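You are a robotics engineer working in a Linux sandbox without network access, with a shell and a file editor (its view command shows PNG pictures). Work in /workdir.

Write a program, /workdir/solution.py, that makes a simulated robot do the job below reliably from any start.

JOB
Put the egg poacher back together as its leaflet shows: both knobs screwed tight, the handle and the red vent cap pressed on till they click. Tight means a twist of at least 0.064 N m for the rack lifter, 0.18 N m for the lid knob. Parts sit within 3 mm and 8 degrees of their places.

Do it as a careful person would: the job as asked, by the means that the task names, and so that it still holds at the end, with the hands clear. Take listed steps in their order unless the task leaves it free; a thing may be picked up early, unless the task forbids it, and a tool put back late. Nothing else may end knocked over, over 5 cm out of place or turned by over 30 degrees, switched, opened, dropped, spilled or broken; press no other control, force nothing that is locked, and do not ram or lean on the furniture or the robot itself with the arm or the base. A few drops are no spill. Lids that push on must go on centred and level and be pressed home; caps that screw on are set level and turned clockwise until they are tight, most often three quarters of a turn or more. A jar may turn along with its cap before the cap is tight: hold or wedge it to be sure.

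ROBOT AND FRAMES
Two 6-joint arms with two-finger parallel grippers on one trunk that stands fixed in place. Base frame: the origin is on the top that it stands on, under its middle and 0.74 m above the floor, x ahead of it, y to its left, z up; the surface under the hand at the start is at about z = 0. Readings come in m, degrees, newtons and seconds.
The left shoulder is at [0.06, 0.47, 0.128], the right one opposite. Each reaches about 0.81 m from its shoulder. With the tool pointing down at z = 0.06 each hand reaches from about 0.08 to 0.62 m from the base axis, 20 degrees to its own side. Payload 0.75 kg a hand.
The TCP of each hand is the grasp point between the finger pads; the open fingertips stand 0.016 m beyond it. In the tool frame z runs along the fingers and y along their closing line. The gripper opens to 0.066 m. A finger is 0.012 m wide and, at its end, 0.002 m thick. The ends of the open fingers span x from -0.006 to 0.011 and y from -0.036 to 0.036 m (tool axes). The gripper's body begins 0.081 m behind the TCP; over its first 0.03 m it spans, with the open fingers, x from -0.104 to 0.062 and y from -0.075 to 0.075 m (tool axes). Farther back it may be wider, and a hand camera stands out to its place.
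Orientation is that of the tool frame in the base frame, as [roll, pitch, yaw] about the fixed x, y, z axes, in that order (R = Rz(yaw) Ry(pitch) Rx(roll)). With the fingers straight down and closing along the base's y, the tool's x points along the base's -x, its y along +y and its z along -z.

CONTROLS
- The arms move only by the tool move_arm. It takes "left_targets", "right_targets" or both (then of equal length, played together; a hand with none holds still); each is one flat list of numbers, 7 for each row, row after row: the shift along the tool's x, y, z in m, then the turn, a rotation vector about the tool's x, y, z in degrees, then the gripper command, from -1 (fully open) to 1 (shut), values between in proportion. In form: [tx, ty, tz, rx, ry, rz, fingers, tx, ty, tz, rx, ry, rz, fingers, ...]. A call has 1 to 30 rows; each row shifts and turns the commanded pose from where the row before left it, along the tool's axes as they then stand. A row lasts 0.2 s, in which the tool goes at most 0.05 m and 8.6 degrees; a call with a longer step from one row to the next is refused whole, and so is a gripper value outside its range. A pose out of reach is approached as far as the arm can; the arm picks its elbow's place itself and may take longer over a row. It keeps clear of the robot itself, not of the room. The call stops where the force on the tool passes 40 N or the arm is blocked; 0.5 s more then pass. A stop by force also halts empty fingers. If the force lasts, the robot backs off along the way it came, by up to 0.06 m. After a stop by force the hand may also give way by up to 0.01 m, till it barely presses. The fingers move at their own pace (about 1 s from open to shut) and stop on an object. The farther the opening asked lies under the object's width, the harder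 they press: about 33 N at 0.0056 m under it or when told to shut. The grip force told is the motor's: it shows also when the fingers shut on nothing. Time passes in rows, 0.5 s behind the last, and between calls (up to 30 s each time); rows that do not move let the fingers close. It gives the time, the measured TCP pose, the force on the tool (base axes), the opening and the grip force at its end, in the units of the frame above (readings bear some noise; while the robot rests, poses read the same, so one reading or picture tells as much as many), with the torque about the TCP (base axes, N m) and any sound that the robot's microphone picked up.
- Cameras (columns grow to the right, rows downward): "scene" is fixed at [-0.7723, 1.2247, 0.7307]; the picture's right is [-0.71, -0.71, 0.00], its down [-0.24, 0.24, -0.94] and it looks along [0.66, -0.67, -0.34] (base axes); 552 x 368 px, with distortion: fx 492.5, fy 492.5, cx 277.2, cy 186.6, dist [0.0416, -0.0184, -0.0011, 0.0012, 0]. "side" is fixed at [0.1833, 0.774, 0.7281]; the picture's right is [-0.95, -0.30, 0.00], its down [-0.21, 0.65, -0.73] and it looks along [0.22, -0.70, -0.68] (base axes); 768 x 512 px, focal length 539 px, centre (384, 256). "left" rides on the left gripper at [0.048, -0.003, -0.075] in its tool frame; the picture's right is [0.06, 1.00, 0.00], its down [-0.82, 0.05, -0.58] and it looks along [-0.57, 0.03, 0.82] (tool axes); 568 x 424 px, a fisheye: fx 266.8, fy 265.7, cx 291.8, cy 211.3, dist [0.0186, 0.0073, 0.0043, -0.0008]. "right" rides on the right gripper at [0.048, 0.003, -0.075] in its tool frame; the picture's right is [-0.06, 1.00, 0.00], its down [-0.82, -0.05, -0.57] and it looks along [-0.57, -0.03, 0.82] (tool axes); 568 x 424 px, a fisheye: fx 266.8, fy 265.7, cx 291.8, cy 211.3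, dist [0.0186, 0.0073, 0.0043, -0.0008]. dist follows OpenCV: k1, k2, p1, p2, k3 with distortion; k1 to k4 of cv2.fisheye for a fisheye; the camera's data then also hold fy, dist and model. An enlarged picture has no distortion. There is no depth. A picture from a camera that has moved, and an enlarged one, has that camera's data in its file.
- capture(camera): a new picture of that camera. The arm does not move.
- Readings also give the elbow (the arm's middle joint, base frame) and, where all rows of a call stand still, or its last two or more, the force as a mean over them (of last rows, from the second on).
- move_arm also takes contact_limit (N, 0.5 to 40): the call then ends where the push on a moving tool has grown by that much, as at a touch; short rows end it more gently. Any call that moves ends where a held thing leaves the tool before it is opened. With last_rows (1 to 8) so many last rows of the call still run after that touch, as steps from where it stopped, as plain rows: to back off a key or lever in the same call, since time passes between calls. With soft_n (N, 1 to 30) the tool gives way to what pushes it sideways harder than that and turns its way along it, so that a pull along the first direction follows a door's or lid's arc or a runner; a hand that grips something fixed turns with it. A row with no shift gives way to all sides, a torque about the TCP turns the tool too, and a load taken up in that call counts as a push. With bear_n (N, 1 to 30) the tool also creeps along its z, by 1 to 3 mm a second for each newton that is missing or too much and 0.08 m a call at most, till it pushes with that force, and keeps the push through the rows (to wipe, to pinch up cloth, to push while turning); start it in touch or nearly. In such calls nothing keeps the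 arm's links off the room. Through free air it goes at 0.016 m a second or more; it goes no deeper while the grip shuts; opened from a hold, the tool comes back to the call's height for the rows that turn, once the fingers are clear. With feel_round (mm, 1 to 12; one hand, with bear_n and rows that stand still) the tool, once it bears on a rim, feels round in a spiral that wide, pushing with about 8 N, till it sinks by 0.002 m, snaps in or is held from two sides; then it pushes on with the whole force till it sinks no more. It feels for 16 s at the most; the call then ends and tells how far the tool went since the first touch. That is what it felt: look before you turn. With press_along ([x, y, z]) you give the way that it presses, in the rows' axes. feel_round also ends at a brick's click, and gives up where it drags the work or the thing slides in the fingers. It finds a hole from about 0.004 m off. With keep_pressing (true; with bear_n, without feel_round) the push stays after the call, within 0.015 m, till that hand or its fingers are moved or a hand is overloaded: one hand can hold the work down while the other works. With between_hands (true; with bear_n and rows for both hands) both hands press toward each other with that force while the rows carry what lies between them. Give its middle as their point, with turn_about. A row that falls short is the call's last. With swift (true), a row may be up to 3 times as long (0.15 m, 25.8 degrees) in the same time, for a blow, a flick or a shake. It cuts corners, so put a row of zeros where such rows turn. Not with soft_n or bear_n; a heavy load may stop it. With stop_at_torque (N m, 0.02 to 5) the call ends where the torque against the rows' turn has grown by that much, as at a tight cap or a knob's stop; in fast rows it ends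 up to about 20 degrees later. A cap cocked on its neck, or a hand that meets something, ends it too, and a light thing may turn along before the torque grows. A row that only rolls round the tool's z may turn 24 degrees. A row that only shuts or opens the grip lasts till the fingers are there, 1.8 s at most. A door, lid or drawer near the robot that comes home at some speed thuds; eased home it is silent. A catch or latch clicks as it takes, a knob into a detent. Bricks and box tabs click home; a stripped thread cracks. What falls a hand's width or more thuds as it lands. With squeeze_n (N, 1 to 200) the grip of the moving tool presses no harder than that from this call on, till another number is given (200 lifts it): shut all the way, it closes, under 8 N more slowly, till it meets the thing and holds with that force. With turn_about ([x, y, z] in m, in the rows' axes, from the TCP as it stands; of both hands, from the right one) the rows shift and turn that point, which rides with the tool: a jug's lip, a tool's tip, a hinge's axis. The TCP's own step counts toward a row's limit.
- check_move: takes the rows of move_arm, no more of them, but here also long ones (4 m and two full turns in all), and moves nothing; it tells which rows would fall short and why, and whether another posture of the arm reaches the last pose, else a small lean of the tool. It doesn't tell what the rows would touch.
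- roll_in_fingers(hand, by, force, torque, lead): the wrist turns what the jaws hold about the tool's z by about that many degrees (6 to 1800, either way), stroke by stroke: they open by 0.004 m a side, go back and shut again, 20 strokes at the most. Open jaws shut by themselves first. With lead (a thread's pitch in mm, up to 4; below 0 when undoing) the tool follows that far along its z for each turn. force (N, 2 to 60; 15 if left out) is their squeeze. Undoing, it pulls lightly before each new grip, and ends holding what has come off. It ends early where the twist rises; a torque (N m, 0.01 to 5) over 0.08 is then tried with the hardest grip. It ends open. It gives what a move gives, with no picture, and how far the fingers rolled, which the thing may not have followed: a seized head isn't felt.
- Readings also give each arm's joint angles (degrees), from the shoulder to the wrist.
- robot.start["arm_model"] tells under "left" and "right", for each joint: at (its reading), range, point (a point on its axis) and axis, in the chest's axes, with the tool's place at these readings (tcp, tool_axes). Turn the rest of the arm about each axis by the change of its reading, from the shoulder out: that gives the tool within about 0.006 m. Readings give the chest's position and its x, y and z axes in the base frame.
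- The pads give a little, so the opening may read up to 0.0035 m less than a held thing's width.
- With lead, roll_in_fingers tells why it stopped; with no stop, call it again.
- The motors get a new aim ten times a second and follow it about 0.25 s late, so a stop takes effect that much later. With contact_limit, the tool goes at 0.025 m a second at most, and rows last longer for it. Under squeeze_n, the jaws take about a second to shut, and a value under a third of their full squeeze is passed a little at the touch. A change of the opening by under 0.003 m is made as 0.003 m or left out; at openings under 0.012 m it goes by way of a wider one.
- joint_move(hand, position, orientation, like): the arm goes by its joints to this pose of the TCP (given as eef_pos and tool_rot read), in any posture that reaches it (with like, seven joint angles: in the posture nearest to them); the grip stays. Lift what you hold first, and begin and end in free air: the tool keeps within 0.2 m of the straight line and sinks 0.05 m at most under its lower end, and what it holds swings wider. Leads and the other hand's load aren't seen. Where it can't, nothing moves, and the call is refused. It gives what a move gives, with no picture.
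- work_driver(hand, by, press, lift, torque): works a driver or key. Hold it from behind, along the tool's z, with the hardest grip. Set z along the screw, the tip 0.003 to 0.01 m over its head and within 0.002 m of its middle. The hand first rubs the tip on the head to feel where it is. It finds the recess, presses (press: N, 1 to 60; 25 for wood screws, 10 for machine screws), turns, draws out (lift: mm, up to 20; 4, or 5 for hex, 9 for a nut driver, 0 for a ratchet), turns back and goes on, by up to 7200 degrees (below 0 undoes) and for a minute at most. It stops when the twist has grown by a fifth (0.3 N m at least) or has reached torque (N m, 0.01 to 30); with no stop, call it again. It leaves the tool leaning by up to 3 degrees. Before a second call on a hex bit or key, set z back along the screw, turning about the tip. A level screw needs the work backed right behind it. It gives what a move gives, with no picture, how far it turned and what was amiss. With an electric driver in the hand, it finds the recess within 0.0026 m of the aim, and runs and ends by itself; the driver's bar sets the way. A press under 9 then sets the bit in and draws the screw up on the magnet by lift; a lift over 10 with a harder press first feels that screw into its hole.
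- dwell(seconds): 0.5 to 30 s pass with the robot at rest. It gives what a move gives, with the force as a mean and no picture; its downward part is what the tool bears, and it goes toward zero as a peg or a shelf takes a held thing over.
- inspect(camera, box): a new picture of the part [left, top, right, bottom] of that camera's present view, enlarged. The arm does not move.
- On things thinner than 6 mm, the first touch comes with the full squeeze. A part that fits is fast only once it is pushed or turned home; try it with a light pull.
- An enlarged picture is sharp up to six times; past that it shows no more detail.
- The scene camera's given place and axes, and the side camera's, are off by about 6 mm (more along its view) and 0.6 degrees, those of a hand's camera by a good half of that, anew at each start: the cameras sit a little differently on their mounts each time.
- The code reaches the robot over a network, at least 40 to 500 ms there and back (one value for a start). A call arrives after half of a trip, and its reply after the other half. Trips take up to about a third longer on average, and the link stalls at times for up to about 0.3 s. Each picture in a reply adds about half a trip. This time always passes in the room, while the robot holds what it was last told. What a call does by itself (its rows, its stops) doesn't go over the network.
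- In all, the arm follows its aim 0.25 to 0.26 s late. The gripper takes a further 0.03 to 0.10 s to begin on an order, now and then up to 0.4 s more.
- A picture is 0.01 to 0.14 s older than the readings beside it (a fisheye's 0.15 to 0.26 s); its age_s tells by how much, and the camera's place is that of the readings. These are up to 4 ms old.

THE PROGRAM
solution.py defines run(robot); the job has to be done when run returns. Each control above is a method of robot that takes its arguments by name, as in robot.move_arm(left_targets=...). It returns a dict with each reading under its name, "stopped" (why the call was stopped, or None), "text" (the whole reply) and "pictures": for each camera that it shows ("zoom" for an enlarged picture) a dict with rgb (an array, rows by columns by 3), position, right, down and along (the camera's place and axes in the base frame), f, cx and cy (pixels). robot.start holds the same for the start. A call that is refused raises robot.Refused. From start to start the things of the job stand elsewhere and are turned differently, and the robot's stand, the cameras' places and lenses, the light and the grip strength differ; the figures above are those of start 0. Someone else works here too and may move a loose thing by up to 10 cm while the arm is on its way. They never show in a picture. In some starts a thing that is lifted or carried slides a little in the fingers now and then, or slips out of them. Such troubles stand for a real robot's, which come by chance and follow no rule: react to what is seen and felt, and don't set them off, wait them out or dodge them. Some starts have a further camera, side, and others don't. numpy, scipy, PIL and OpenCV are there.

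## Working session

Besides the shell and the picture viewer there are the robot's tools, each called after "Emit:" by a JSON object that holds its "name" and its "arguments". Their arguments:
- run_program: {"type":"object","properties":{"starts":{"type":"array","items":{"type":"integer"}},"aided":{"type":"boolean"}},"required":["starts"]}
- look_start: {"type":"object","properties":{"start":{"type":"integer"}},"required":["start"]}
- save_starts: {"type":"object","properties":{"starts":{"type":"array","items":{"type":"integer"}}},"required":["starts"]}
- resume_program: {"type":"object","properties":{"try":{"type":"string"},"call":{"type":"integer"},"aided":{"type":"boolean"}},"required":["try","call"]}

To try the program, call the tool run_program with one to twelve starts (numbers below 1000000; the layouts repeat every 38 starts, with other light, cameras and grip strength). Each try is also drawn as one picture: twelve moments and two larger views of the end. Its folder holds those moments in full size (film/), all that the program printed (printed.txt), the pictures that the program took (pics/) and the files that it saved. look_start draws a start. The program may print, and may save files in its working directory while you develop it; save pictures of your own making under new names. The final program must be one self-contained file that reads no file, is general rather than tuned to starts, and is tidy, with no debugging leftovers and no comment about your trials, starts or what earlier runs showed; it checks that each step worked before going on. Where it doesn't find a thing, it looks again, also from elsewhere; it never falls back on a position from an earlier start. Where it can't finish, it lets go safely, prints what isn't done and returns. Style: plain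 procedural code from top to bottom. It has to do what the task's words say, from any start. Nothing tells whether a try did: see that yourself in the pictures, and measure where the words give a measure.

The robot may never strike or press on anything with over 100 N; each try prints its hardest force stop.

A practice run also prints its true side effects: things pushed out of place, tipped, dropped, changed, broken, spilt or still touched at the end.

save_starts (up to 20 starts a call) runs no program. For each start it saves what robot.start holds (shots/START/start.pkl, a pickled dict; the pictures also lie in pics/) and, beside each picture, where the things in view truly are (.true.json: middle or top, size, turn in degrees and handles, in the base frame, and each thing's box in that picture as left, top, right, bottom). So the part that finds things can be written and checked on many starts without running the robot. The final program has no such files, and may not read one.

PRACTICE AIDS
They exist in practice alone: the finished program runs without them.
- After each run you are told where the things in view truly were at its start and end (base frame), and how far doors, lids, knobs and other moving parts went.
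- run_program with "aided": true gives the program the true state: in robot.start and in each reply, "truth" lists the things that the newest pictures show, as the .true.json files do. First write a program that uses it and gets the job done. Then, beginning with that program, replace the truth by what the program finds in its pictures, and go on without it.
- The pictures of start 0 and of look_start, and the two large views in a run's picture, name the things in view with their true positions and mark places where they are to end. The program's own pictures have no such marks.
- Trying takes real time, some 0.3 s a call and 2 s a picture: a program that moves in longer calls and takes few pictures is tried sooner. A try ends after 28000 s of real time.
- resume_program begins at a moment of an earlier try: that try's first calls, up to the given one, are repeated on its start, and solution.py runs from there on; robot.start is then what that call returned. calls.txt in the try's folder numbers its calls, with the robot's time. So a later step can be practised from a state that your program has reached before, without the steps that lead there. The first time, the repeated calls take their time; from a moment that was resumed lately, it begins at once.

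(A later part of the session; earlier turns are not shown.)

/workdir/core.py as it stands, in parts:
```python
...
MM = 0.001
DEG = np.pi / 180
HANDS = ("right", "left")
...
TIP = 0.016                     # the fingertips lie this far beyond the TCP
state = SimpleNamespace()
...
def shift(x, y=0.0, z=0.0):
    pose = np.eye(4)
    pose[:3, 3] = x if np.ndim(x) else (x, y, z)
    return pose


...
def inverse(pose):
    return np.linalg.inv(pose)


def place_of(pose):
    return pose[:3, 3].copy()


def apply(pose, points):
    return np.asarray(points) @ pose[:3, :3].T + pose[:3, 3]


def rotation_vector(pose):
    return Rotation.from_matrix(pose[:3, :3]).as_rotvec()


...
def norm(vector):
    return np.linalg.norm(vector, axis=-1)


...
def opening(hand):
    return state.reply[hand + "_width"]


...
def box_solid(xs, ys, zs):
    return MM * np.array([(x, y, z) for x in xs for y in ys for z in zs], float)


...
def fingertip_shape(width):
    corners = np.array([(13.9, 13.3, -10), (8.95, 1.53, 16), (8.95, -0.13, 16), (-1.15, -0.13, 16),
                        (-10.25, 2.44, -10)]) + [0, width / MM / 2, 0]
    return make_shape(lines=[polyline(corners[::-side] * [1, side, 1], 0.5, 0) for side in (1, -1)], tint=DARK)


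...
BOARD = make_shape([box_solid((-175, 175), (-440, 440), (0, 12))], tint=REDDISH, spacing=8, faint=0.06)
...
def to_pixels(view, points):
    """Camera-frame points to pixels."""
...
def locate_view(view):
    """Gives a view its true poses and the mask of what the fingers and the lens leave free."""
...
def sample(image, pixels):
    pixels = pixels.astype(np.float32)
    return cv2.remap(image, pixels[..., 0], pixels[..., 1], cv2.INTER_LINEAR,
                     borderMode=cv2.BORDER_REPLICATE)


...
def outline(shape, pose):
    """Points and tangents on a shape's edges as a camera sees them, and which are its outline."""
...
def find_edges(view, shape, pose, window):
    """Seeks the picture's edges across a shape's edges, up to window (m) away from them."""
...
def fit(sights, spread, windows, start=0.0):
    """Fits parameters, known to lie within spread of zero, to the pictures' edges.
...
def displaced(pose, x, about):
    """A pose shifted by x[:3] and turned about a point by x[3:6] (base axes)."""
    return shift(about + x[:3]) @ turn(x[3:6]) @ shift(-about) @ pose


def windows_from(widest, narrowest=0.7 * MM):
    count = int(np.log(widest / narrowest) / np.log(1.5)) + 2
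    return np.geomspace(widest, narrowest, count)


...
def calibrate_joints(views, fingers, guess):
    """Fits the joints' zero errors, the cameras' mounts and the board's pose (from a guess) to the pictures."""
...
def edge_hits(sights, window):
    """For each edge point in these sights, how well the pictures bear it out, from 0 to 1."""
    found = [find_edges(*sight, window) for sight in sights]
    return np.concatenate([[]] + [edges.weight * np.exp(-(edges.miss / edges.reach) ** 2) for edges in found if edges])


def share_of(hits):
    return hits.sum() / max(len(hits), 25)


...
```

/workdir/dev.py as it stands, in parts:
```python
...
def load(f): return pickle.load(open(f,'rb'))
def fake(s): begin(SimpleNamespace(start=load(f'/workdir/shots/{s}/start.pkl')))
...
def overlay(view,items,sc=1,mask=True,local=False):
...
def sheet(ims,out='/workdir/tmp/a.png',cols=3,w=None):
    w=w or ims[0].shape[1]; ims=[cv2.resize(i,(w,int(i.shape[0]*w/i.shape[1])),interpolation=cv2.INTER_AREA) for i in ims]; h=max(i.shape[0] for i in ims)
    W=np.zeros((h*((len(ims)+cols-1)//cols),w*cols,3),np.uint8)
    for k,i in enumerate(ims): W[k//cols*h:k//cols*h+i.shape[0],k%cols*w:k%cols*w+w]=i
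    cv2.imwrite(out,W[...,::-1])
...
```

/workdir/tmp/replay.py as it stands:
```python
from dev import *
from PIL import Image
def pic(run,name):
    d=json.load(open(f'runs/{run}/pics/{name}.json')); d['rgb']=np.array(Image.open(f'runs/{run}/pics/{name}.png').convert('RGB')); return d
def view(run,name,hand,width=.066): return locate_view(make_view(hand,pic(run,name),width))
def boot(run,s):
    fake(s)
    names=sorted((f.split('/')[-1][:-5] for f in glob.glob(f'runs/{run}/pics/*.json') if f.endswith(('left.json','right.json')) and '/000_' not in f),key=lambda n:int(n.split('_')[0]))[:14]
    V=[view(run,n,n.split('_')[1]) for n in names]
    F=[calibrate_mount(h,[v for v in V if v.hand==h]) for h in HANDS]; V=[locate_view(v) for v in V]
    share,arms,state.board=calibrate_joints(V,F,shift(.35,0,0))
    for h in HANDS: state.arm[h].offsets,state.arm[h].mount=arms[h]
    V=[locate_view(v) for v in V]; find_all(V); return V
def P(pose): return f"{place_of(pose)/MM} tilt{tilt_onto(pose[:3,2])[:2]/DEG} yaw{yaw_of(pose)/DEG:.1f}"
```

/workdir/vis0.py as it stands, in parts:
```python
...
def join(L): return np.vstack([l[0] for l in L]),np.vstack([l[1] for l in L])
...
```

View /workdir/tmp/a.png

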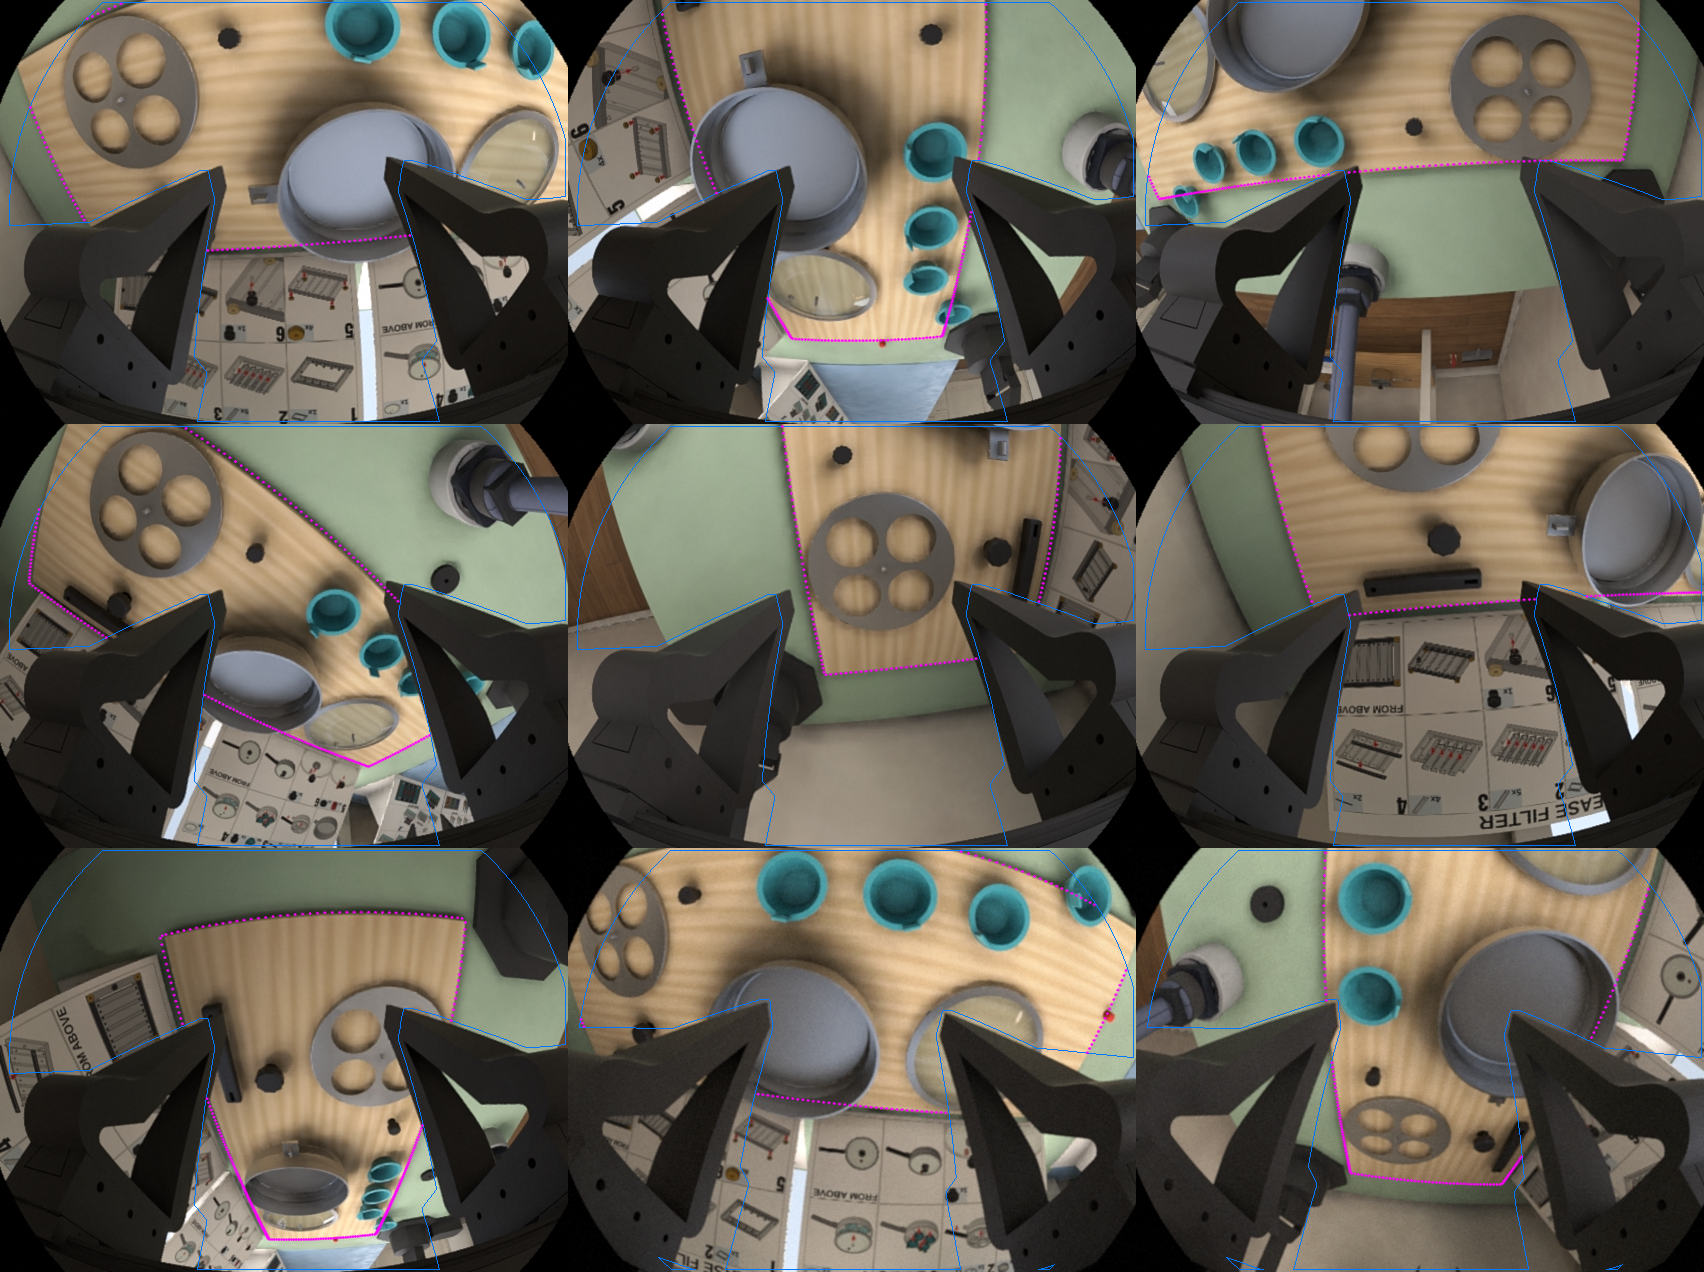

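```bash
cd /workdir; cat > tmp/r171d.py <<'EOF'
sys_=__import__('sys'); sys_.path.insert(0,'/workdir/tmp')
from replay import *
run='070_start171'; fake(171)
names=sorted((f.split('/')[-1][:-5] for f in glob.glob(f'runs/{run}/pics/*.json') if f.endswith(('left.json','right.json')) and '/000_' not in f),key=lambda n:int(n.split('_')[0]))[:14]
V=[view(run,n,n.split('_')[1]) for n in names]
hand='right'; views=V[:7]
arm, shape = state.arm[hand], fingertip_shape(views[0].width)
blend = SimpleNamespace(**{**vars(views[0]), "image": np.mean([view.image for view in views], 0), "free": np.ones_like(views[0].free)})
R=[]
for start in box_solid((0,-5,5,-10,10),(0,-5,5,-10,10),(0,-6,6,-12,12)):
    x, share = fit(lambda x: [(blend, shape, inverse(shift(start + x) @ arm.read_mount))], [4 * MM] * 3, windows_from(7 * MM))
    R.append((share,start/MM,(start+x)/MM))
R.sort(key=lambda r:-r[0])
for r in R[:12]: print(r)
print([r for r in R if abs(r[1]).max()<=6][:8])
blend.rgb=np.clip(blend.image**2-8,0,255).astype(np.uint8)
sheet([overlay(blend,[(shape,inverse(shift(o*MM)@arm.read_mount))],sc=3,mask=False,local=True)[380:800,450:1400] for o in (np.zeros(3),R[0][2],np.array([-3.93,-5.29,14.87]))],cols=1)
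EOF
./py tmp/r171d.py
```

```text
(np.float64(1.0), array([10., -5.,  0.]), array([ 2.94, -5.31, -4.18]))
(np.float64(0.8345588235294118), array([-5., -5.,  6.]), array([-3.57, -5.3 , 15.2 ]))
(np.float64(0.8345588235294118), array([-5., -5., 12.]), array([-3.57, -5.3 , 15.24]))
(np.float64(0.8345588235294118), array([-10.,  -5.,  12.]), array([-3.58, -5.3 , 15.24]))
(np.float64(0.7757352941176471), array([ 0.,  0., -6.]), array([ 2.84, -5.29, -4.58]))
(np.float64(0.7757352941176471), array([  0.,   0., -12.]), array([ 2.85, -5.29, -4.61]))
(np.float64(0.7757352941176471), array([ 0., -5.,  0.]), array([ 2.84, -5.29, -4.56]))
(np.float64(0.7757352941176471), array([ 0., -5., -6.]), array([ 2.84, -5.29, -4.59]))
(np.float64(0.7757352941176471), array([  0.,  -5., -12.]), array([ 2.85, -5.29, -4.61]))
(np.float64(0.7757352941176471), array([  0., -10.,  -6.]), array([ 2.84, -5.29, -4.59]))
(np.float64(0.7757352941176471), array([  0., -10., -12.]), array([ 2.85, -5.29, -4.61]))
(np.float64(0.7757352941176471), array([-5., -5.,  0.]), array([ 2.83, -5.29, -4.55]))
[(np.float64(0.8345588235294118), array([-5., -5.,  6.]), array([-3.57, -5.3 , 15.2 ])), (np.float64(0.7757352941176471), array([ 0.,  0., -6.]), array([ 2.84, -5.29, -4.58])), (np.float64(0.7757352941176471), array([ 0., -5.,  0.]), array([ 2.84, -5.29, -4.56])), (np.float64(0.7757352941176471), array([ 0., -5., -6.]), array([ 2.84, -5.29, -4.59])), (np.float64(0.7757352941176471), array([-5., -5.,  0.]), array([ 2.83, -5.29, -4.55])), (np.float64(0.7757352941176471), array([ 5.,  0., -6.]), array([ 2.84, -5.29, -4.58])), (np.float64(0.7757352941176471), array([ 5., -5.,  0.]), array([ 2.84, -5.29, -4.56])), (np.float64(0.7757352941176471), array([ 5., -5., -6.]), array([ 2.84, -5.29, -4.58]))]
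```

View /workdir/tmp/a.png

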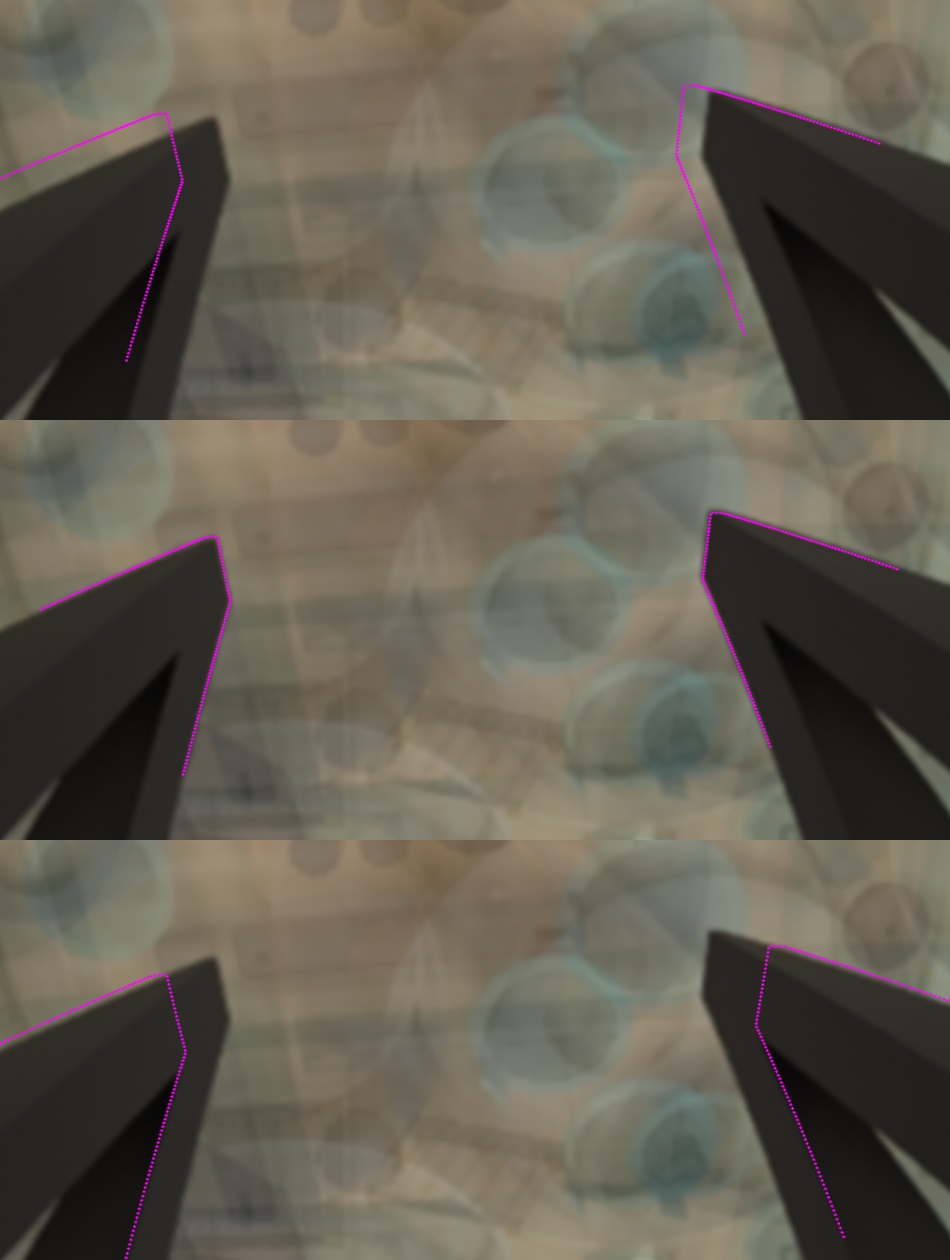

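```bash
cd /workdir; cat > tmp/mounts.py <<'EOF'
sys_=__import__('sys'); sys_.path.insert(0,'/workdir/tmp')
from replay import *
from multiprocessing import Pool
import os
def start_of(run):
    # a stand-in for robot.start made from the run's pictures
    return None
def one(run):
  try:
    names=sorted((f.split('/')[-1][:-5] for f in glob.glob(f'runs/{run}/pics/*.json') if f.endswith(('left.json','right.json')) and '/000_' not in f),key=lambda n:int(n.split('_')[0]))[:14]
    if len(names)<14: return None
    fake(171)   # the read mount is the same at every start
    out=[]
    for hand in HANDS:
        views=[view(run,n,hand) for n in names if n.endswith(hand)]
        if len(views)!=7: return None
        arm, shape = state.arm[hand], fingertip_shape(.066)
        blend = SimpleNamespace(**{**vars(views[0]), "image": np.mean([v.image for v in views], 0), "free": np.ones_like(views[0].free)})
        out.append((hand,blend.image.astype(np.float16),blend.focal,blend.centre,blend.dist))
    return run,out
  except Exception as e: return None
runs=sorted(r for r in os.listdir('runs') if r[:3] in ('044','045','061','062','064','065','067','070','033'))
with Pool(8) as p: R=[r for r in p.map(one,runs) if r]
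pickle.dump(R,open('tmp/blends.pkl','wb')); print(len(R))
for s in (171,148,0,9,27): fake(s); print([np.round(place_of(state.arm[h].read_mount)/MM,2) for h in HANDS],[opening(h) for h in HANDS],rotation_vector(state.arm['right'].read_mount)/DEG)
EOF
nproc; time ./py tmp/mounts.py
```

```text
2
102
[array([ 48.32,   2.95, -74.79]), array([ 47.53,  -2.41, -75.8 ])] [0.066, 0.066] [-26.83 -28.53  90.13]
[array([ 47.77,   2.53, -74.86]), array([ 47.83,  -3.24, -75.7 ])] [0.0659, 0.0659] [-26.78 -28.55  90.36]
[array([ 48.19,   2.5 , -74.78]), array([ 48.23,  -2.94, -75.39])] [0.066, 0.066] [-26.82 -28.46  90.18]
[array([ 48.16,   2.82, -74.92]), array([ 48.33,  -2.57, -75.78])] [0.0659, 0.0659] [-26.93 -28.62  90.2 ]
[array([ 47.75,   2.96, -75.13]), array([ 47.76,  -3.02, -75.96])] [0.0659, 0.0659] [-26.91 -28.61  90.11]
real	0m13.428s
user	0m22.934s
sys	0m2.506s
```

```bash
cd /workdir; cat > tmp/mounts2.py <<'EOF'
sys_=__import__('sys'); sys_.path.insert(0,'/workdir/tmp')
from replay import *
from multiprocessing import Pool
R=load('tmp/blends.pkl'); fake(171)
def step(blend,shape,pose):
    points,tangents,_=outline(shape,pose)
    px=to_pixels(blend,apply(pose,points)); al=to_pixels(blend,apply(pose,points+1e-4*tangents))-px; al/=norm(al)[:,None]
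    ac=np.c_[al[:,1],-al[:,0]]
    return (sample(blend.image,(px+2.5*ac)[None])-sample(blend.image,(px-2.5*ac)[None])).mean()
def one(item):
    run,out=item; res=[]
    for hand,image,focal,centre,dist in out:
        arm=state.arm[hand]; shape=fingertip_shape(.066)
        blend=SimpleNamespace(image=image.astype(np.float32),focal=focal,centre=centre,dist=dist,free=np.ones(image.shape[:2],bool),heights=None)
        T=[]
        for start in box_solid(*[(0,-5,5)]*3):
            x,share=fit(lambda x: [(blend, shape, inverse(shift(start + x) @ arm.read_mount))],[4*MM]*3,windows_from(7*MM))
            T.append((share,step(blend,shape,inverse(shift(start+x)@arm.read_mount)),(start+x)/MM))
        a=max(T,key=lambda t:t[0]); b=max(T,key=lambda t:t[1])
        wrong=[t for t in T if norm(t[2]-b[2])>2.5]
        res.append(f"{run} {hand:5} share:{a[0]:.2f} {a[2]} step:{b[1]:.2f} sh{b[0]:.2f} {b[2]} n={sum(norm(t[2]-b[2])<2.5 for t in T)} wrong share {max([t[0] for t in wrong]+[0]):.2f} step {max([t[1] for t in wrong]+[0])/b[1]:.2f} d={norm(a[2]-b[2]):.1f}")
    return res
with Pool(2) as p:
    for r in p.imap(one,R): print('\n'.join(r))
EOF
time ./py tmp/mounts2.py > tmp/mounts2.txt; awk '{print}' tmp/mounts2.txt | head -30; echo; python3 - <<'EOF'
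import re
L=open('/workdir/tmp/mounts2.txt').read().splitlines()
import numpy as np
f=lambda p:np.array([float(re.search(p,l).group(1)) for l in L])
sh=f(r'share:([\d.]+)'); ws=f(r'wrong share ([\d.]+)'); st=f(r'step ([\d.]+) d'); d=f(r'd=([\d.]+)'); n=f(r'n=(\d+)'); b=f(r'step:([\d.]+)')
for name,v in (('share',sh),('wrong share',ws),('wrong step ratio',st),('d',d),('n',n),('step',b)): print(name,np.percentile(v,[0,2,10,50,90,98,100]))
for l,a,c,e in zip(L,sh,d,n):
    if a<.95 or c>.3 or e<4: print(l)
EOF
```

```text
033_start1 right share:1.00 [-0.94  5.49  3.15] step:3.48 sh1.00 [-0.94  5.49  3.15] n=10 wrong share 0.61 step 0.55 d=0.0
033_start1 left  share:1.00 [-2.49  1.29  1.13] step:3.70 sh1.00 [-2.49  1.29  1.13] n=19 wrong share 0.67 step 0.58 d=0.0
033_start10 right share:1.00 [ 3.84 -1.07  0.65] step:4.70 sh1.00 [ 3.85 -1.07  0.69] n=14 wrong share 0.61 step 0.62 d=0.0
033_start10 left  share:1.00 [ 3.88  5.26 -4.98] step:4.21 sh1.00 [ 3.88  5.27 -4.99] n=9 wrong share 0.83 step 0.60 d=0.0
033_start11 right share:1.00 [ 3.61 -0.27 -5.24] step:3.93 sh1.00 [ 3.61 -0.27 -5.25] n=9 wrong share 0.83 step 0.64 d=0.0
033_start11 left  share:1.00 [-1.74  0.66  0.03] step:4.17 sh1.00 [-1.74  0.66  0.02] n=16 wrong share 0.62 step 0.57 d=0.0
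033_start12 right share:1.00 [-1.51 -1.09 -0.8 ] step:3.50 sh1.00 [-1.51 -1.09 -0.81] n=18 wrong share 0.65 step 0.64 d=0.0
033_start12 left  share:0.80 [ 2.68 -0.4  -1.3 ] step:3.11 sh0.79 [ 2.68 -0.4  -1.28] n=14 wrong share 0.62 step 0.66 d=0.0
033_start13 right share:0.75 [ 2.16 -0.4   1.51] step:3.45 sh0.75 [ 2.16 -0.4   1.51] n=15 wrong share 0.62 step 0.65 d=0.0
033_start13 left  share:1.00 [-0.03 -0.95 -0.47] step:2.79 sh1.00 [-0.03 -0.95 -0.47] n=16 wrong share 0.65 step 0.62 d=0.0
033_start3 right share:0.77 [-1.94 -0.63 -0.83] step:3.80 sh0.71 [-1.75 -0.64  0.15] n=21 wrong share 0.61 step 0.59 d=1.0
033_start3 left  share:1.00 [-1.44  0.78  4.44] step:3.55 sh1.00 [-1.44  0.78  4.43] n=20 wrong share 0.52 step 0.57 d=0.0
033_start4 right share:1.00 [-1.4   0.59  1.29] step:3.64 sh1.00 [-1.4   0.59  1.28] n=20 wrong share 0.72 step 0.83 d=0.0
033_start4 left  share:0.94 [-0.68 -1.18 -4.28] step:3.05 sh0.94 [-0.68 -1.18 -4.28] n=13 wrong share 0.61 step 0.69 d=0.0
033_start5 right share:0.78 [ 3.58  0.88 -0.07] step:4.10 sh0.78 [ 3.41  0.88 -0.82] n=13 wrong share 0.61 step 0.61 d=0.8
033_start5 left  share:1.00 [ 0.23  2.2  -2.01] step:4.20 sh1.00 [ 0.25  2.19 -2.07] n=14 wrong share 0.67 step 0.55 d=0.1
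033_start7 right share:1.00 [ 0.5   3.54 -2.12] step:3.75 sh1.00 [ 0.5   3.54 -2.12] n=13 wrong share 0.60 step 0.61 d=0.0
033_start7 left  share:1.00 [ 6.24  3.06 -2.04] step:3.51 sh1.00 [ 6.24  3.05 -2.05] n=11 wrong share 0.62 step 0.57 d=0.0
033_start8 right share:1.00 [-1.78 -4.3  -0.03] step:3.63 sh1.00 [-1.78 -4.3  -0.01] n=14 wrong share 0.65 step 0.62 d=0.0
033_start8 left  share:0.96 [-1.28 -0.68  0.88] step:3.86 sh0.96 [-1.27 -0.68  0.89] n=20 wrong share 0.71 step 0.73 d=0.0
044_start38 right share:1.00 [-1.85 -2.9  -0.47] step:3.65 sh1.00 [-1.85 -2.9  -0.48] n=16 wrong share 0.60 step 0.60 d=0.0
044_start38 left  share:1.00 [ 1.49  1.03 -1.84] step:4.19 sh1.00 [ 1.49  1.04 -1.86] n=18 wrong share 0.62 step 0.60 d=0.0
044_start40 right share:1.00 [-0.57  0.14 -0.16] step:4.71 sh1.00 [-0.57  0.14 -0.16] n=20 wrong share 0.62 step 0.58 d=0.0
044_start40 left  share:0.99 [-1.53  1.96  4.25] step:4.11 sh0.99 [-1.53  1.96  4.25] n=18 wrong share 0.60 step 0.57 d=0.0
044_start42 right share:1.00 [-4.11 -0.27  1.  ] step:3.63 sh1.00 [-4.11 -0.26  0.97] n=17 wrong share 0.62 step 0.60 d=0.0
044_start42 left  share:1.00 [-1.43 -0.72  3.63] step:3.89 sh1.00 [-1.43 -0.72  3.62] n=16 wrong share 0.65 step 0.57 d=0.0
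044_start45 right share:1.00 [-2.41  1.22  2.52] step:3.57 sh1.00 [-2.41  1.22  2.51] n=21 wrong share 0.60 step 0.50 d=0.0
044_start45 left  share:1.00 [ 3.73 -3.15 -1.32] step:3.80 sh1.00 [ 3.73 -3.15 -1.33] n=9 wrong share 0.64 step 0.56 d=0.0
044_start48 right share:1.00 [-2.42  4.3   1.92] step:4.10 sh1.00 [-2.42  4.3   1.91] n=12 wrong share 0.60 step 0.51 d=0.0
044_start48 left  share:0.97 [-2.49  0.48 -1.12] step:4.02 sh0.96 [-2.49  0.48 -1.13] n=11 wrong share 0.66 step 0.61 d=0.0

share [0.71  0.71  0.803 1.    1.    1.    1.   ]
wrong share [0.43   0.4806 0.59   0.62   0.66   0.7594 0.83  ]
wrong step ratio [0.28   0.4806 0.54   0.6    0.67   0.7594 0.83  ]
d [ 0.     0.     0.     0.     0.     1.394 20.1  ]
n [ 4.  7. 10. 15. 20. 22. 24.]
step [2.7    2.9436 3.21   3.63   4.18   4.3794 4.71  ]
033_start12 left  share:0.80 [ 2.68 -0.4  -1.3 ] step:3.11 sh0.79 [ 2.68 -0.4  -1.28] n=14 wrong share 0.62 step 0.66 d=0.0
033_start13 right share:0.75 [ 2.16 -0.4   1.51] step:3.45 sh0.75 [ 2.16 -0.4   1.51] n=15 wrong share 0.62 step 0.65 d=0.0
033_start3 right share:0.77 [-1.94 -0.63 -0.83] step:3.80 sh0.71 [-1.75 -0.64  0.15] n=21 wrong share 0.61 step 0.59 d=1.0
033_start4 left  share:0.94 [-0.68 -1.18 -4.28] step:3.05 sh0.94 [-0.68 -1.18 -4.28] n=13 wrong share 0.61 step 0.69 d=0.0
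033_start5 right share:0.78 [ 3.58  0.88 -0.07] step:4.10 sh0.78 [ 3.41  0.88 -0.82] n=13 wrong share 0.61 step 0.61 d=0.8
044_start64 right share:0.71 [ 0.88 -3.3   1.76] step:3.28 sh0.69 [ 0.7  -3.29  0.29] n=15 wrong share 0.61 step 0.64 d=1.5
044_start64 left  share:0.86 [ 1.85 -0.81 -2.24] step:3.48 sh0.85 [ 1.86 -0.81 -2.27] n=15 wrong share 0.64 step 0.58 d=0.0
045_start29 right share:0.81 [ 7.84 -0.95 -2.53] step:3.75 sh0.81 [ 7.84 -0.95 -2.53] n=7 wrong share 0.61 step 0.63 d=0.0
045_start35 left  share:0.71 [-0.55 -3.05  4.53] step:3.63 sh0.70 [-0.71 -3.08  3.12] n=16 wrong share 0.60 step 0.60 d=1.4
045_start36 right share:0.76 [-2.09 -2.85 -3.13] step:3.66 sh0.76 [-2.08 -2.85 -3.15] n=13 wrong share 0.66 step 0.60 d=0.0
045_start37 right share:0.71 [ 0.69  3.15 -0.39] step:3.53 sh0.70 [ 0.47  3.19 -1.68] n=13 wrong share 0.61 step 0.65 d=1.3
061_start76 right share:0.71 [0.24 3.26 1.91] step:3.54 sh0.70 [-0.02  3.28  0.46] n=12 wrong share 0.61 step 0.69 d=1.5
061_start76 left  share:0.82 [-3.5  -0.45  1.26] step:4.26 sh0.82 [-3.5  -0.45  1.26] n=17 wrong share 0.66 step 0.60 d=0.0
061_start81 right share:0.91 [-3.49 -0.27  0.71] step:3.53 sh0.90 [-3.49 -0.27  0.7 ] n=17 wrong share 0.62 step 0.77 d=0.0
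062_start86 right share:0.85 [-4.05  0.67  7.87] step:3.57 sh0.85 [-4.05  0.67  7.87] n=16 wrong share 0.72 step 0.73 d=0.0
062_start88 right share:0.74 [ 4.06 -1.32 -6.44] step:3.69 sh0.74 [ 4.06 -1.32 -6.44] n=7 wrong share 0.65 step 0.67 d=0.0
062_start90 left  share:0.78 [-2.04 -0.13  5.12] step:3.72 sh0.78 [-2.05 -0.13  5.12] n=18 wrong share 0.71 step 0.68 d=0.0
062_start91 left  share:0.89 [ 2.74 -0.25  1.84] step:4.07 sh0.89 [ 2.74 -0.25  1.84] n=15 wrong share 0.64 step 0.57 d=0.0
062_start94 right share:0.71 [-2.19 -2.18 -0.79] step:3.26 sh0.71 [-2.19 -2.18 -0.79] n=14 wrong share 0.66 step 0.70 d=0.0
062_start96 right share:0.78 [ 5.59  0.69 -4.98] step:3.78 sh0.78 [ 5.59  0.69 -4.93] n=9 wrong share 0.60 step 0.60 d=0.1
062_start96 left  share:0.78 [ 0.71 -0.84 -3.75] step:4.27 sh0.77 [ 0.71 -0.84 -3.76] n=10 wrong share 0.61 step 0.66 d=0.0
064_start138 right share:0.85 [-1.73  2.99  3.42] step:3.52 sh0.85 [-1.73  2.99  3.42] n=17 wrong share 0.61 step 0.56 d=0.0
064_start140 left  share:0.92 [-2.04  2.51  3.8 ] step:3.68 sh0.92 [-2.04  2.51  3.8 ] n=20 wrong share 0.71 step 0.77 d=0.0
064_start142 left  share:0.72 [-2.94  2.54  4.61] step:3.60 sh0.71 [-2.94  2.54  4.59] n=18 wrong share 0.71 step 0.75 d=0.0
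064_start144 right share:0.93 [-3.07  1.81 -0.25] step:3.00 sh0.93 [-3.07  1.81 -0.25] n=16 wrong share 0.62 step 0.64 d=0.0
064_start145 right share:0.77 [-1.27  0.7   2.74] step:3.57 sh0.77 [-1.27  0.7   2.77] n=20 wrong share 0.75 step 0.76 d=0.0
065_start150 right share:0.71 [ 1.79 -2.09 -2.18] step:3.10 sh0.70 [ 1.56 -2.09 -3.56] n=11 wrong share 0.61 step 0.67 d=1.4
065_start152 left  share:0.78 [ 5.58 -0.07 -5.36] step:3.54 sh0.76 [ 5.78 -0.05 -4.46] n=11 wrong share 0.61 step 0.72 d=0.9
065_start155 left  share:0.83 [-2.75  1.24  4.91] step:3.82 sh0.83 [-2.75  1.24  4.91] n=20 wrong share 0.50 step 0.53 d=0.0
065_start158 left  share:0.82 [ 2.48 -4.64 -2.74] step:3.73 sh0.81 [ 2.48 -4.64 -2.74] n=10 wrong share 0.65 step 0.55 d=0.0
067_start159 right share:0.78 [ 5.16  0.91 -5.93] step:3.32 sh0.78 [ 5.16  0.91 -5.92] n=7 wrong share 0.61 step 0.66 d=0.0
067_start161 right share:0.71 [ 0.92 -1.94 -1.33] step:3.04 sh0.71 [ 0.92 -1.94 -1.34] n=16 wrong share 0.60 step 0.67 d=0.0
067_start161 left  share:0.81 [ 4.43 -0.3  -5.72] step:3.33 sh0.80 [ 4.42 -0.29 -5.71] n=9 wrong share 0.62 step 0.69 d=0.0
067_start164 right share:0.92 [ 1.94  2.57 -0.14] step:3.75 sh0.92 [ 1.94  2.57 -0.14] n=13 wrong share 0.66 step 0.63 d=0.0
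070_start171 right share:0.83 [-3.57 -5.3  15.2 ] step:3.84 sh0.77 [ 3.02 -5.31 -3.83] n=9 wrong share 0.83 step 0.63 d=20.1
070_start179 left  share:0.79 [-4.37 -2.5   0.73] step:3.35 sh0.79 [-4.37 -2.5   0.73] n=12 wrong share 0.61 step 0.75 d=0.0
real	0m31.116s
user	1m0.146s
sys	0m0.710s
```

```bash
cd /workdir; cat > tmp/mounts3.py <<'EOF'
sys_=__import__('sys'); sys_.path.insert(0,'/workdir/tmp')
from replay import *
from multiprocessing import Pool
import os
def darkness(view,shape,pose):
    edges=find_edges(view,shape,pose,0)
    px=to_pixels(view,apply(pose,edges.points))
    return (sample(view.image,px[None]+2.5*edges.across)-sample(view.image,px[None]-2.5*edges.across)).mean()
def new_mount(hand,views):
    arm, shape = state.arm[hand], fingertip_shape(views[0].width)
    blend = SimpleNamespace(**{**vars(views[0]), "image": np.mean([view.image for view in views], 0), "free": np.ones_like(views[0].free)})
    def trial(start):
        def mount(x): return displaced(shift(start)@arm.read_mount,x,np.array([0,0,TIP]))
        x,share=fit(lambda x:[(blend,shape,inverse(mount(x)))],[4*MM]*3+[.4*DEG]*3,windows_from(7*MM))
        return darkness(blend,shape,inverse(mount(x))),share,mount(x)
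    _,share,arm.mount=max(map(trial,box_solid(*[(0,-5,5)]*3)),key=first)
    arm.fs=share
    return blend,shape
def one(run):
    names=sorted((f.split('/')[-1][:-5] for f in glob.glob(f'runs/{run}/pics/*.json') if f.endswith(('left.json','right.json')) and '/000_' not in f),key=lambda n:int(n.split('_')[0]))[:14]
    out=run
    M={}
    for cm in (calibrate_mount,new_mount):
        fake(int(run.split('start')[1]))
        V=[view(run,n,n.split('_')[1]) for n in names]
        F=[cm(h,[v for v in V if v.hand==h]) for h in HANDS]; V=[locate_view(v) for v in V]
        share,arms,state.board=calibrate_joints(V,F,shift(.35,0,0))
        for h in HANDS: state.arm[h].offsets,state.arm[h].mount=arms[h]
        V=[locate_view(v) for v in V]
        out+=f" | {share:.3f}"
        for h,(b,s) in zip(HANDS,F):
            hits=edge_hits([(v,BOARD,inverse(v.camera)@state.board) for v in V if v.hand==h],1.5*MM)
            fh=edge_hits([(b,s,inverse(state.arm[h].mount))],.5*MM)
            out+=f" {h[0]} {share_of(hits):.3f} {share_of(fh):.2f}"
            if cm is new_mount: out+=f" fs{state.arm[h].fs:.2f} dm{norm(place_of(M[h][0])-place_of(arms[h][1]))/MM:.1f} dt{norm(place_of(M[h][1])-place_of(V[0 if h=='right' else 7].tool))/MM:.1f}"
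            else: M[h]=arms[h][1],V[0 if h=='right' else 7].tool
    return out
runs=[r for r,_ in load('tmp/blends.pkl') if os.path.exists('shots/'+r.split('start')[1])]
print(len(runs),flush=True)
with Pool(2) as p:
    for r in p.imap(one,runs): print(r,flush=True)
EOF
ls shots | tr '\n' ' '; time ./py tmp/mounts3.py
```

```text
0 1 10 11 12 13 14 148 15 16 164 17 171 18 19 2 20 21 22 23 24 25 26 27 28 29 3 30 31 32 33 34 35 36 37 38 39 4 40 41 42 43 44 45 46 47 48 49 5 50 51 52 53 54 55 56 57 6 7 8 9 30
033_start1 | 0.816 r 0.731 0.99 l 0.832 0.98 | 0.815 r 0.730 0.99 fs1.00 dm0.0 dt0.1 l 0.831 0.98 fs1.00 dm0.0 dt0.0
033_start10 | 0.869 r 0.799 0.99 l 0.847 0.98 | 0.865 r 0.798 0.98 fs1.00 dm0.1 dt0.1 l 0.847 0.98 fs1.00 dm0.1 dt0.1
033_start11 | 0.878 r 0.841 0.99 l 0.845 0.99 | 0.879 r 0.842 0.99 fs1.00 dm0.1 dt0.1 l 0.846 0.99 fs1.00 dm0.0 dt0.0
033_start12 | 0.834 r 0.787 0.99 l 0.835 0.96 | 0.826 r 0.793 0.99 fs1.00 dm0.0 dt0.3 l 0.821 0.99 fs1.00 dm0.5 dt0.3
033_start13 | 0.818 r 0.749 0.98 l 0.813 0.99 | 0.820 r 0.750 0.99 fs1.00 dm0.2 dt0.2 l 0.813 0.99 fs1.00 dm0.0 dt0.0
033_start3 | 0.893 r 0.869 0.99 l 0.844 0.99 | 0.890 r 0.869 0.99 fs1.00 dm0.1 dt0.0 l 0.844 0.99 fs1.00 dm0.0 dt0.1
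033_start4 | 0.805 r 0.840 0.99 l 0.709 0.98 | 0.804 r 0.840 0.99 fs1.00 dm0.0 dt0.0 l 0.711 0.98 fs1.00 dm0.1 dt0.1
033_start5 | 0.883 r 0.820 0.98 l 0.876 0.99 | 0.886 r 0.820 0.99 fs1.00 dm0.2 dt0.2 l 0.876 0.99 fs1.00 dm0.0 dt0.0
033_start7 | 0.846 r 0.858 0.98 l 0.828 0.98 | 0.844 r 0.857 0.98 fs1.00 dm0.1 dt0.1 l 0.827 0.98 fs1.00 dm0.0 dt0.0
033_start8 | 0.922 r 0.878 0.99 l 0.889 0.98 | 0.922 r 0.878 0.99 fs1.00 dm0.0 dt0.0 l 0.888 0.98 fs1.00 dm0.1 dt0.0
044_start38 | 0.884 r 0.853 0.99 l 0.849 0.98 | 0.879 r 0.852 0.99 fs1.00 dm0.0 dt0.1 l 0.848 0.98 fs1.00 dm0.1 dt0.2
044_start40 | 0.883 r 0.861 0.99 l 0.854 0.98 | 0.882 r 0.862 0.99 fs1.00 dm0.0 dt0.1 l 0.853 0.99 fs1.00 dm0.1 dt0.1
044_start42 | 0.826 r 0.850 0.99 l 0.770 0.98 | 0.827 r 0.849 0.99 fs1.00 dm0.0 dt0.0 l 0.770 0.98 fs1.00 dm0.0 dt0.1
044_start45 | 0.842 r 0.861 0.98 l 0.820 0.98 | 0.847 r 0.861 0.98 fs1.00 dm0.0 dt0.1 l 0.821 0.99 fs1.00 dm0.1 dt0.1
044_start48 | 0.897 r 0.850 0.99 l 0.865 0.99 | 0.895 r 0.850 0.99 fs1.00 dm0.0 dt0.0 l 0.865 0.99 fs1.00 dm0.0 dt0.1
044_start52 | 0.848 r 0.841 0.98 l 0.826 0.98 | 0.851 r 0.841 0.98 fs1.00 dm0.0 dt0.1 l 0.826 0.98 fs1.00 dm0.0 dt0.1
044_start55 | 0.869 r 0.816 0.98 l 0.848 0.99 | 0.867 r 0.816 0.98 fs1.00 dm0.0 dt0.0 l 0.848 0.99 fs1.00 dm0.1 dt0.0
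045_start28 | 0.881 r 0.839 0.98 l 0.852 0.97 | 0.880 r 0.836 0.98 fs1.00 dm0.2 dt0.2 l 0.852 0.97 fs1.00 dm0.0 dt0.1
045_start29 | 0.864 r 0.853 0.99 l 0.827 0.99 | 0.862 r 0.853 0.99 fs1.00 dm0.1 dt0.0 l 0.826 0.99 fs1.00 dm0.1 dt0.1
045_start30 | 0.867 r 0.822 0.99 l 0.835 0.98 | 0.868 r 0.819 0.98 fs1.00 dm0.1 dt0.0 l 0.835 0.98 fs1.00 dm0.0 dt0.0
045_start31 | 0.842 r 0.784 0.98 l 0.834 0.98 | 0.840 r 0.783 0.99 fs1.00 dm0.1 dt0.0 l 0.835 0.99 fs1.00 dm0.1 dt0.2
045_start32 | 0.793 r 0.772 0.99 l 0.791 0.98 | 0.796 r 0.771 0.99 fs1.00 dm0.1 dt0.1 l 0.791 0.99 fs1.00 dm0.0 dt0.1
045_start33 | 0.876 r 0.839 0.99 l 0.832 0.98 | 0.875 r 0.839 0.99 fs1.00 dm0.0 dt0.0 l 0.832 0.98 fs1.00 dm0.1 dt0.1
045_start34 | 0.858 r 0.773 0.99 l 0.879 0.99 | 0.839 r 0.821 0.99 fs1.00 dm0.1 dt1.8 l 0.850 0.99 fs1.00 dm0.2 dt1.8
045_start35 | 0.887 r 0.826 0.98 l 0.865 0.96 | 0.889 r 0.829 0.98 fs1.00 dm0.0 dt0.3 l 0.864 0.98 fs1.00 dm0.4 dt0.5
045_start36 | 0.842 r 0.803 0.98 l 0.802 0.98 | 0.844 r 0.802 0.98 fs1.00 dm0.2 dt0.2 l 0.802 0.98 fs1.00 dm0.0 dt0.0
045_start37 | 0.918 r 0.872 0.98 l 0.883 0.98 | 0.919 r 0.874 0.99 fs1.00 dm0.4 dt0.5 l 0.882 0.98 fs1.00 dm0.1 dt0.1
065_start148 | 0.822 r 0.765 0.98 l 0.820 0.99 | 0.823 r 0.762 0.98 fs1.00 dm0.0 dt0.1 l 0.825 0.99 fs1.00 dm0.1 dt0.1
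067_start164 | 0.820 r 0.747 0.99 l 0.841 0.98 | 0.818 r 0.749 0.99 fs1.00 dm0.1 dt0.2 l 0.839 0.99 fs1.00 dm0.1 dt0.1
070_start171 | 0.696 r 0.545 0.81 l 0.827 0.98 | 0.882 r 0.856 0.99 fs1.00 dm20.2 dt21.9 l 0.828 0.98 fs1.00 dm0.0 dt1.8
real	1m34.397s
user	3m3.874s
sys	0m1.140s
```

Emit:
{"name": "save_starts", "arguments": {"starts": [64,76,88,94,96,142,145,150,152,159,161,179,35,36,37,29,90,155,158,163]}}

```text
shots/64: start.pkl, pics/000_scene.true.json, pics/000_right.true.json, pics/000_left.true.json, pics/000_side.true.json
shots/76: start.pkl, pics/000_scene.true.json, pics/000_right.true.json, pics/000_left.true.json, pics/000_side.true.json
shots/88: start.pkl, pics/000_scene.true.json, pics/000_right.true.json, pics/000_left.true.json, pics/000_side.true.json
shots/94: start.pkl, pics/000_scene.true.json, pics/000_right.true.json, pics/000_left.true.json, pics/000_side.true.json
shots/96: start.pkl, pics/000_scene.true.json, pics/000_right.true.json, pics/000_left.true.json, pics/000_side.true.json
shots/142: start.pkl, pics/000_scene.true.json, pics/000_right.true.json, pics/000_left.true.json, pics/000_side.true.json
shots/145: start.pkl, pics/000_scene.true.json, pics/000_right.true.json, pics/000_left.true.json, pics/000_side.true.json
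shots/150: start.pkl, pics/000_scene.true.json, pics/000_right.true.json, pics/000_left.true.json, pics/000_side.true.json
shots/152: start.pkl, pics/000_scene.true.json, pics/000_right.true.json, pics/000_left.true.json, pics/000_side.true.json
shots/159: start.pkl, pics/000_scene.true.json, pics/000_right.true.json, pics/000_left.true.json, pics/000_side.true.json
shots/161: start.pkl, pics/000_scene.true.json, pics/000_right.true.json, pics/000_left.true.json, pics/000_side.true.json
shots/179: start.pkl, pics/000_scene.true.json, pics/000_right.true.json, pics/000_left.true.json, pics/000_side.true.json
shots/35: start.pkl, pics/000_scene.true.json, pics/000_right.true.json, pics/000_left.true.json, pics/000_side.true.json
shots/36: start.pkl, pics/000_scene.true.json, pics/000_right.true.json, pics/000_left.true.json, pics/000_side.true.json
shots/37: start.pkl, pics/000_scene.true.json, pics/000_right.true.json, pics/000_left.true.json, pics/000_side.true.json
shots/29: start.pkl, pics/000_scene.true.json, pics/000_right.true.json, pics/000_left.true.json, pics/000_side.true.json
shots/90: start.pkl, pics/000_scene.true.json, pics/000_right.true.json, pics/000_left.true.json, pics/000_side.true.json
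shots/155: start.pkl, pics/000_scene.true.json, pics/000_right.true.json, pics/000_left.true.json, pics/000_side.true.json
shots/158: start.pkl, pics/000_scene.true.json, pics/000_right.true.json, pics/000_left.true.json, pics/000_side.true.json
shots/163: start.pkl, pics/000_scene.true.json, pics/000_right.true.json, pics/000_left.true.json, pics/000_side.true.json
```

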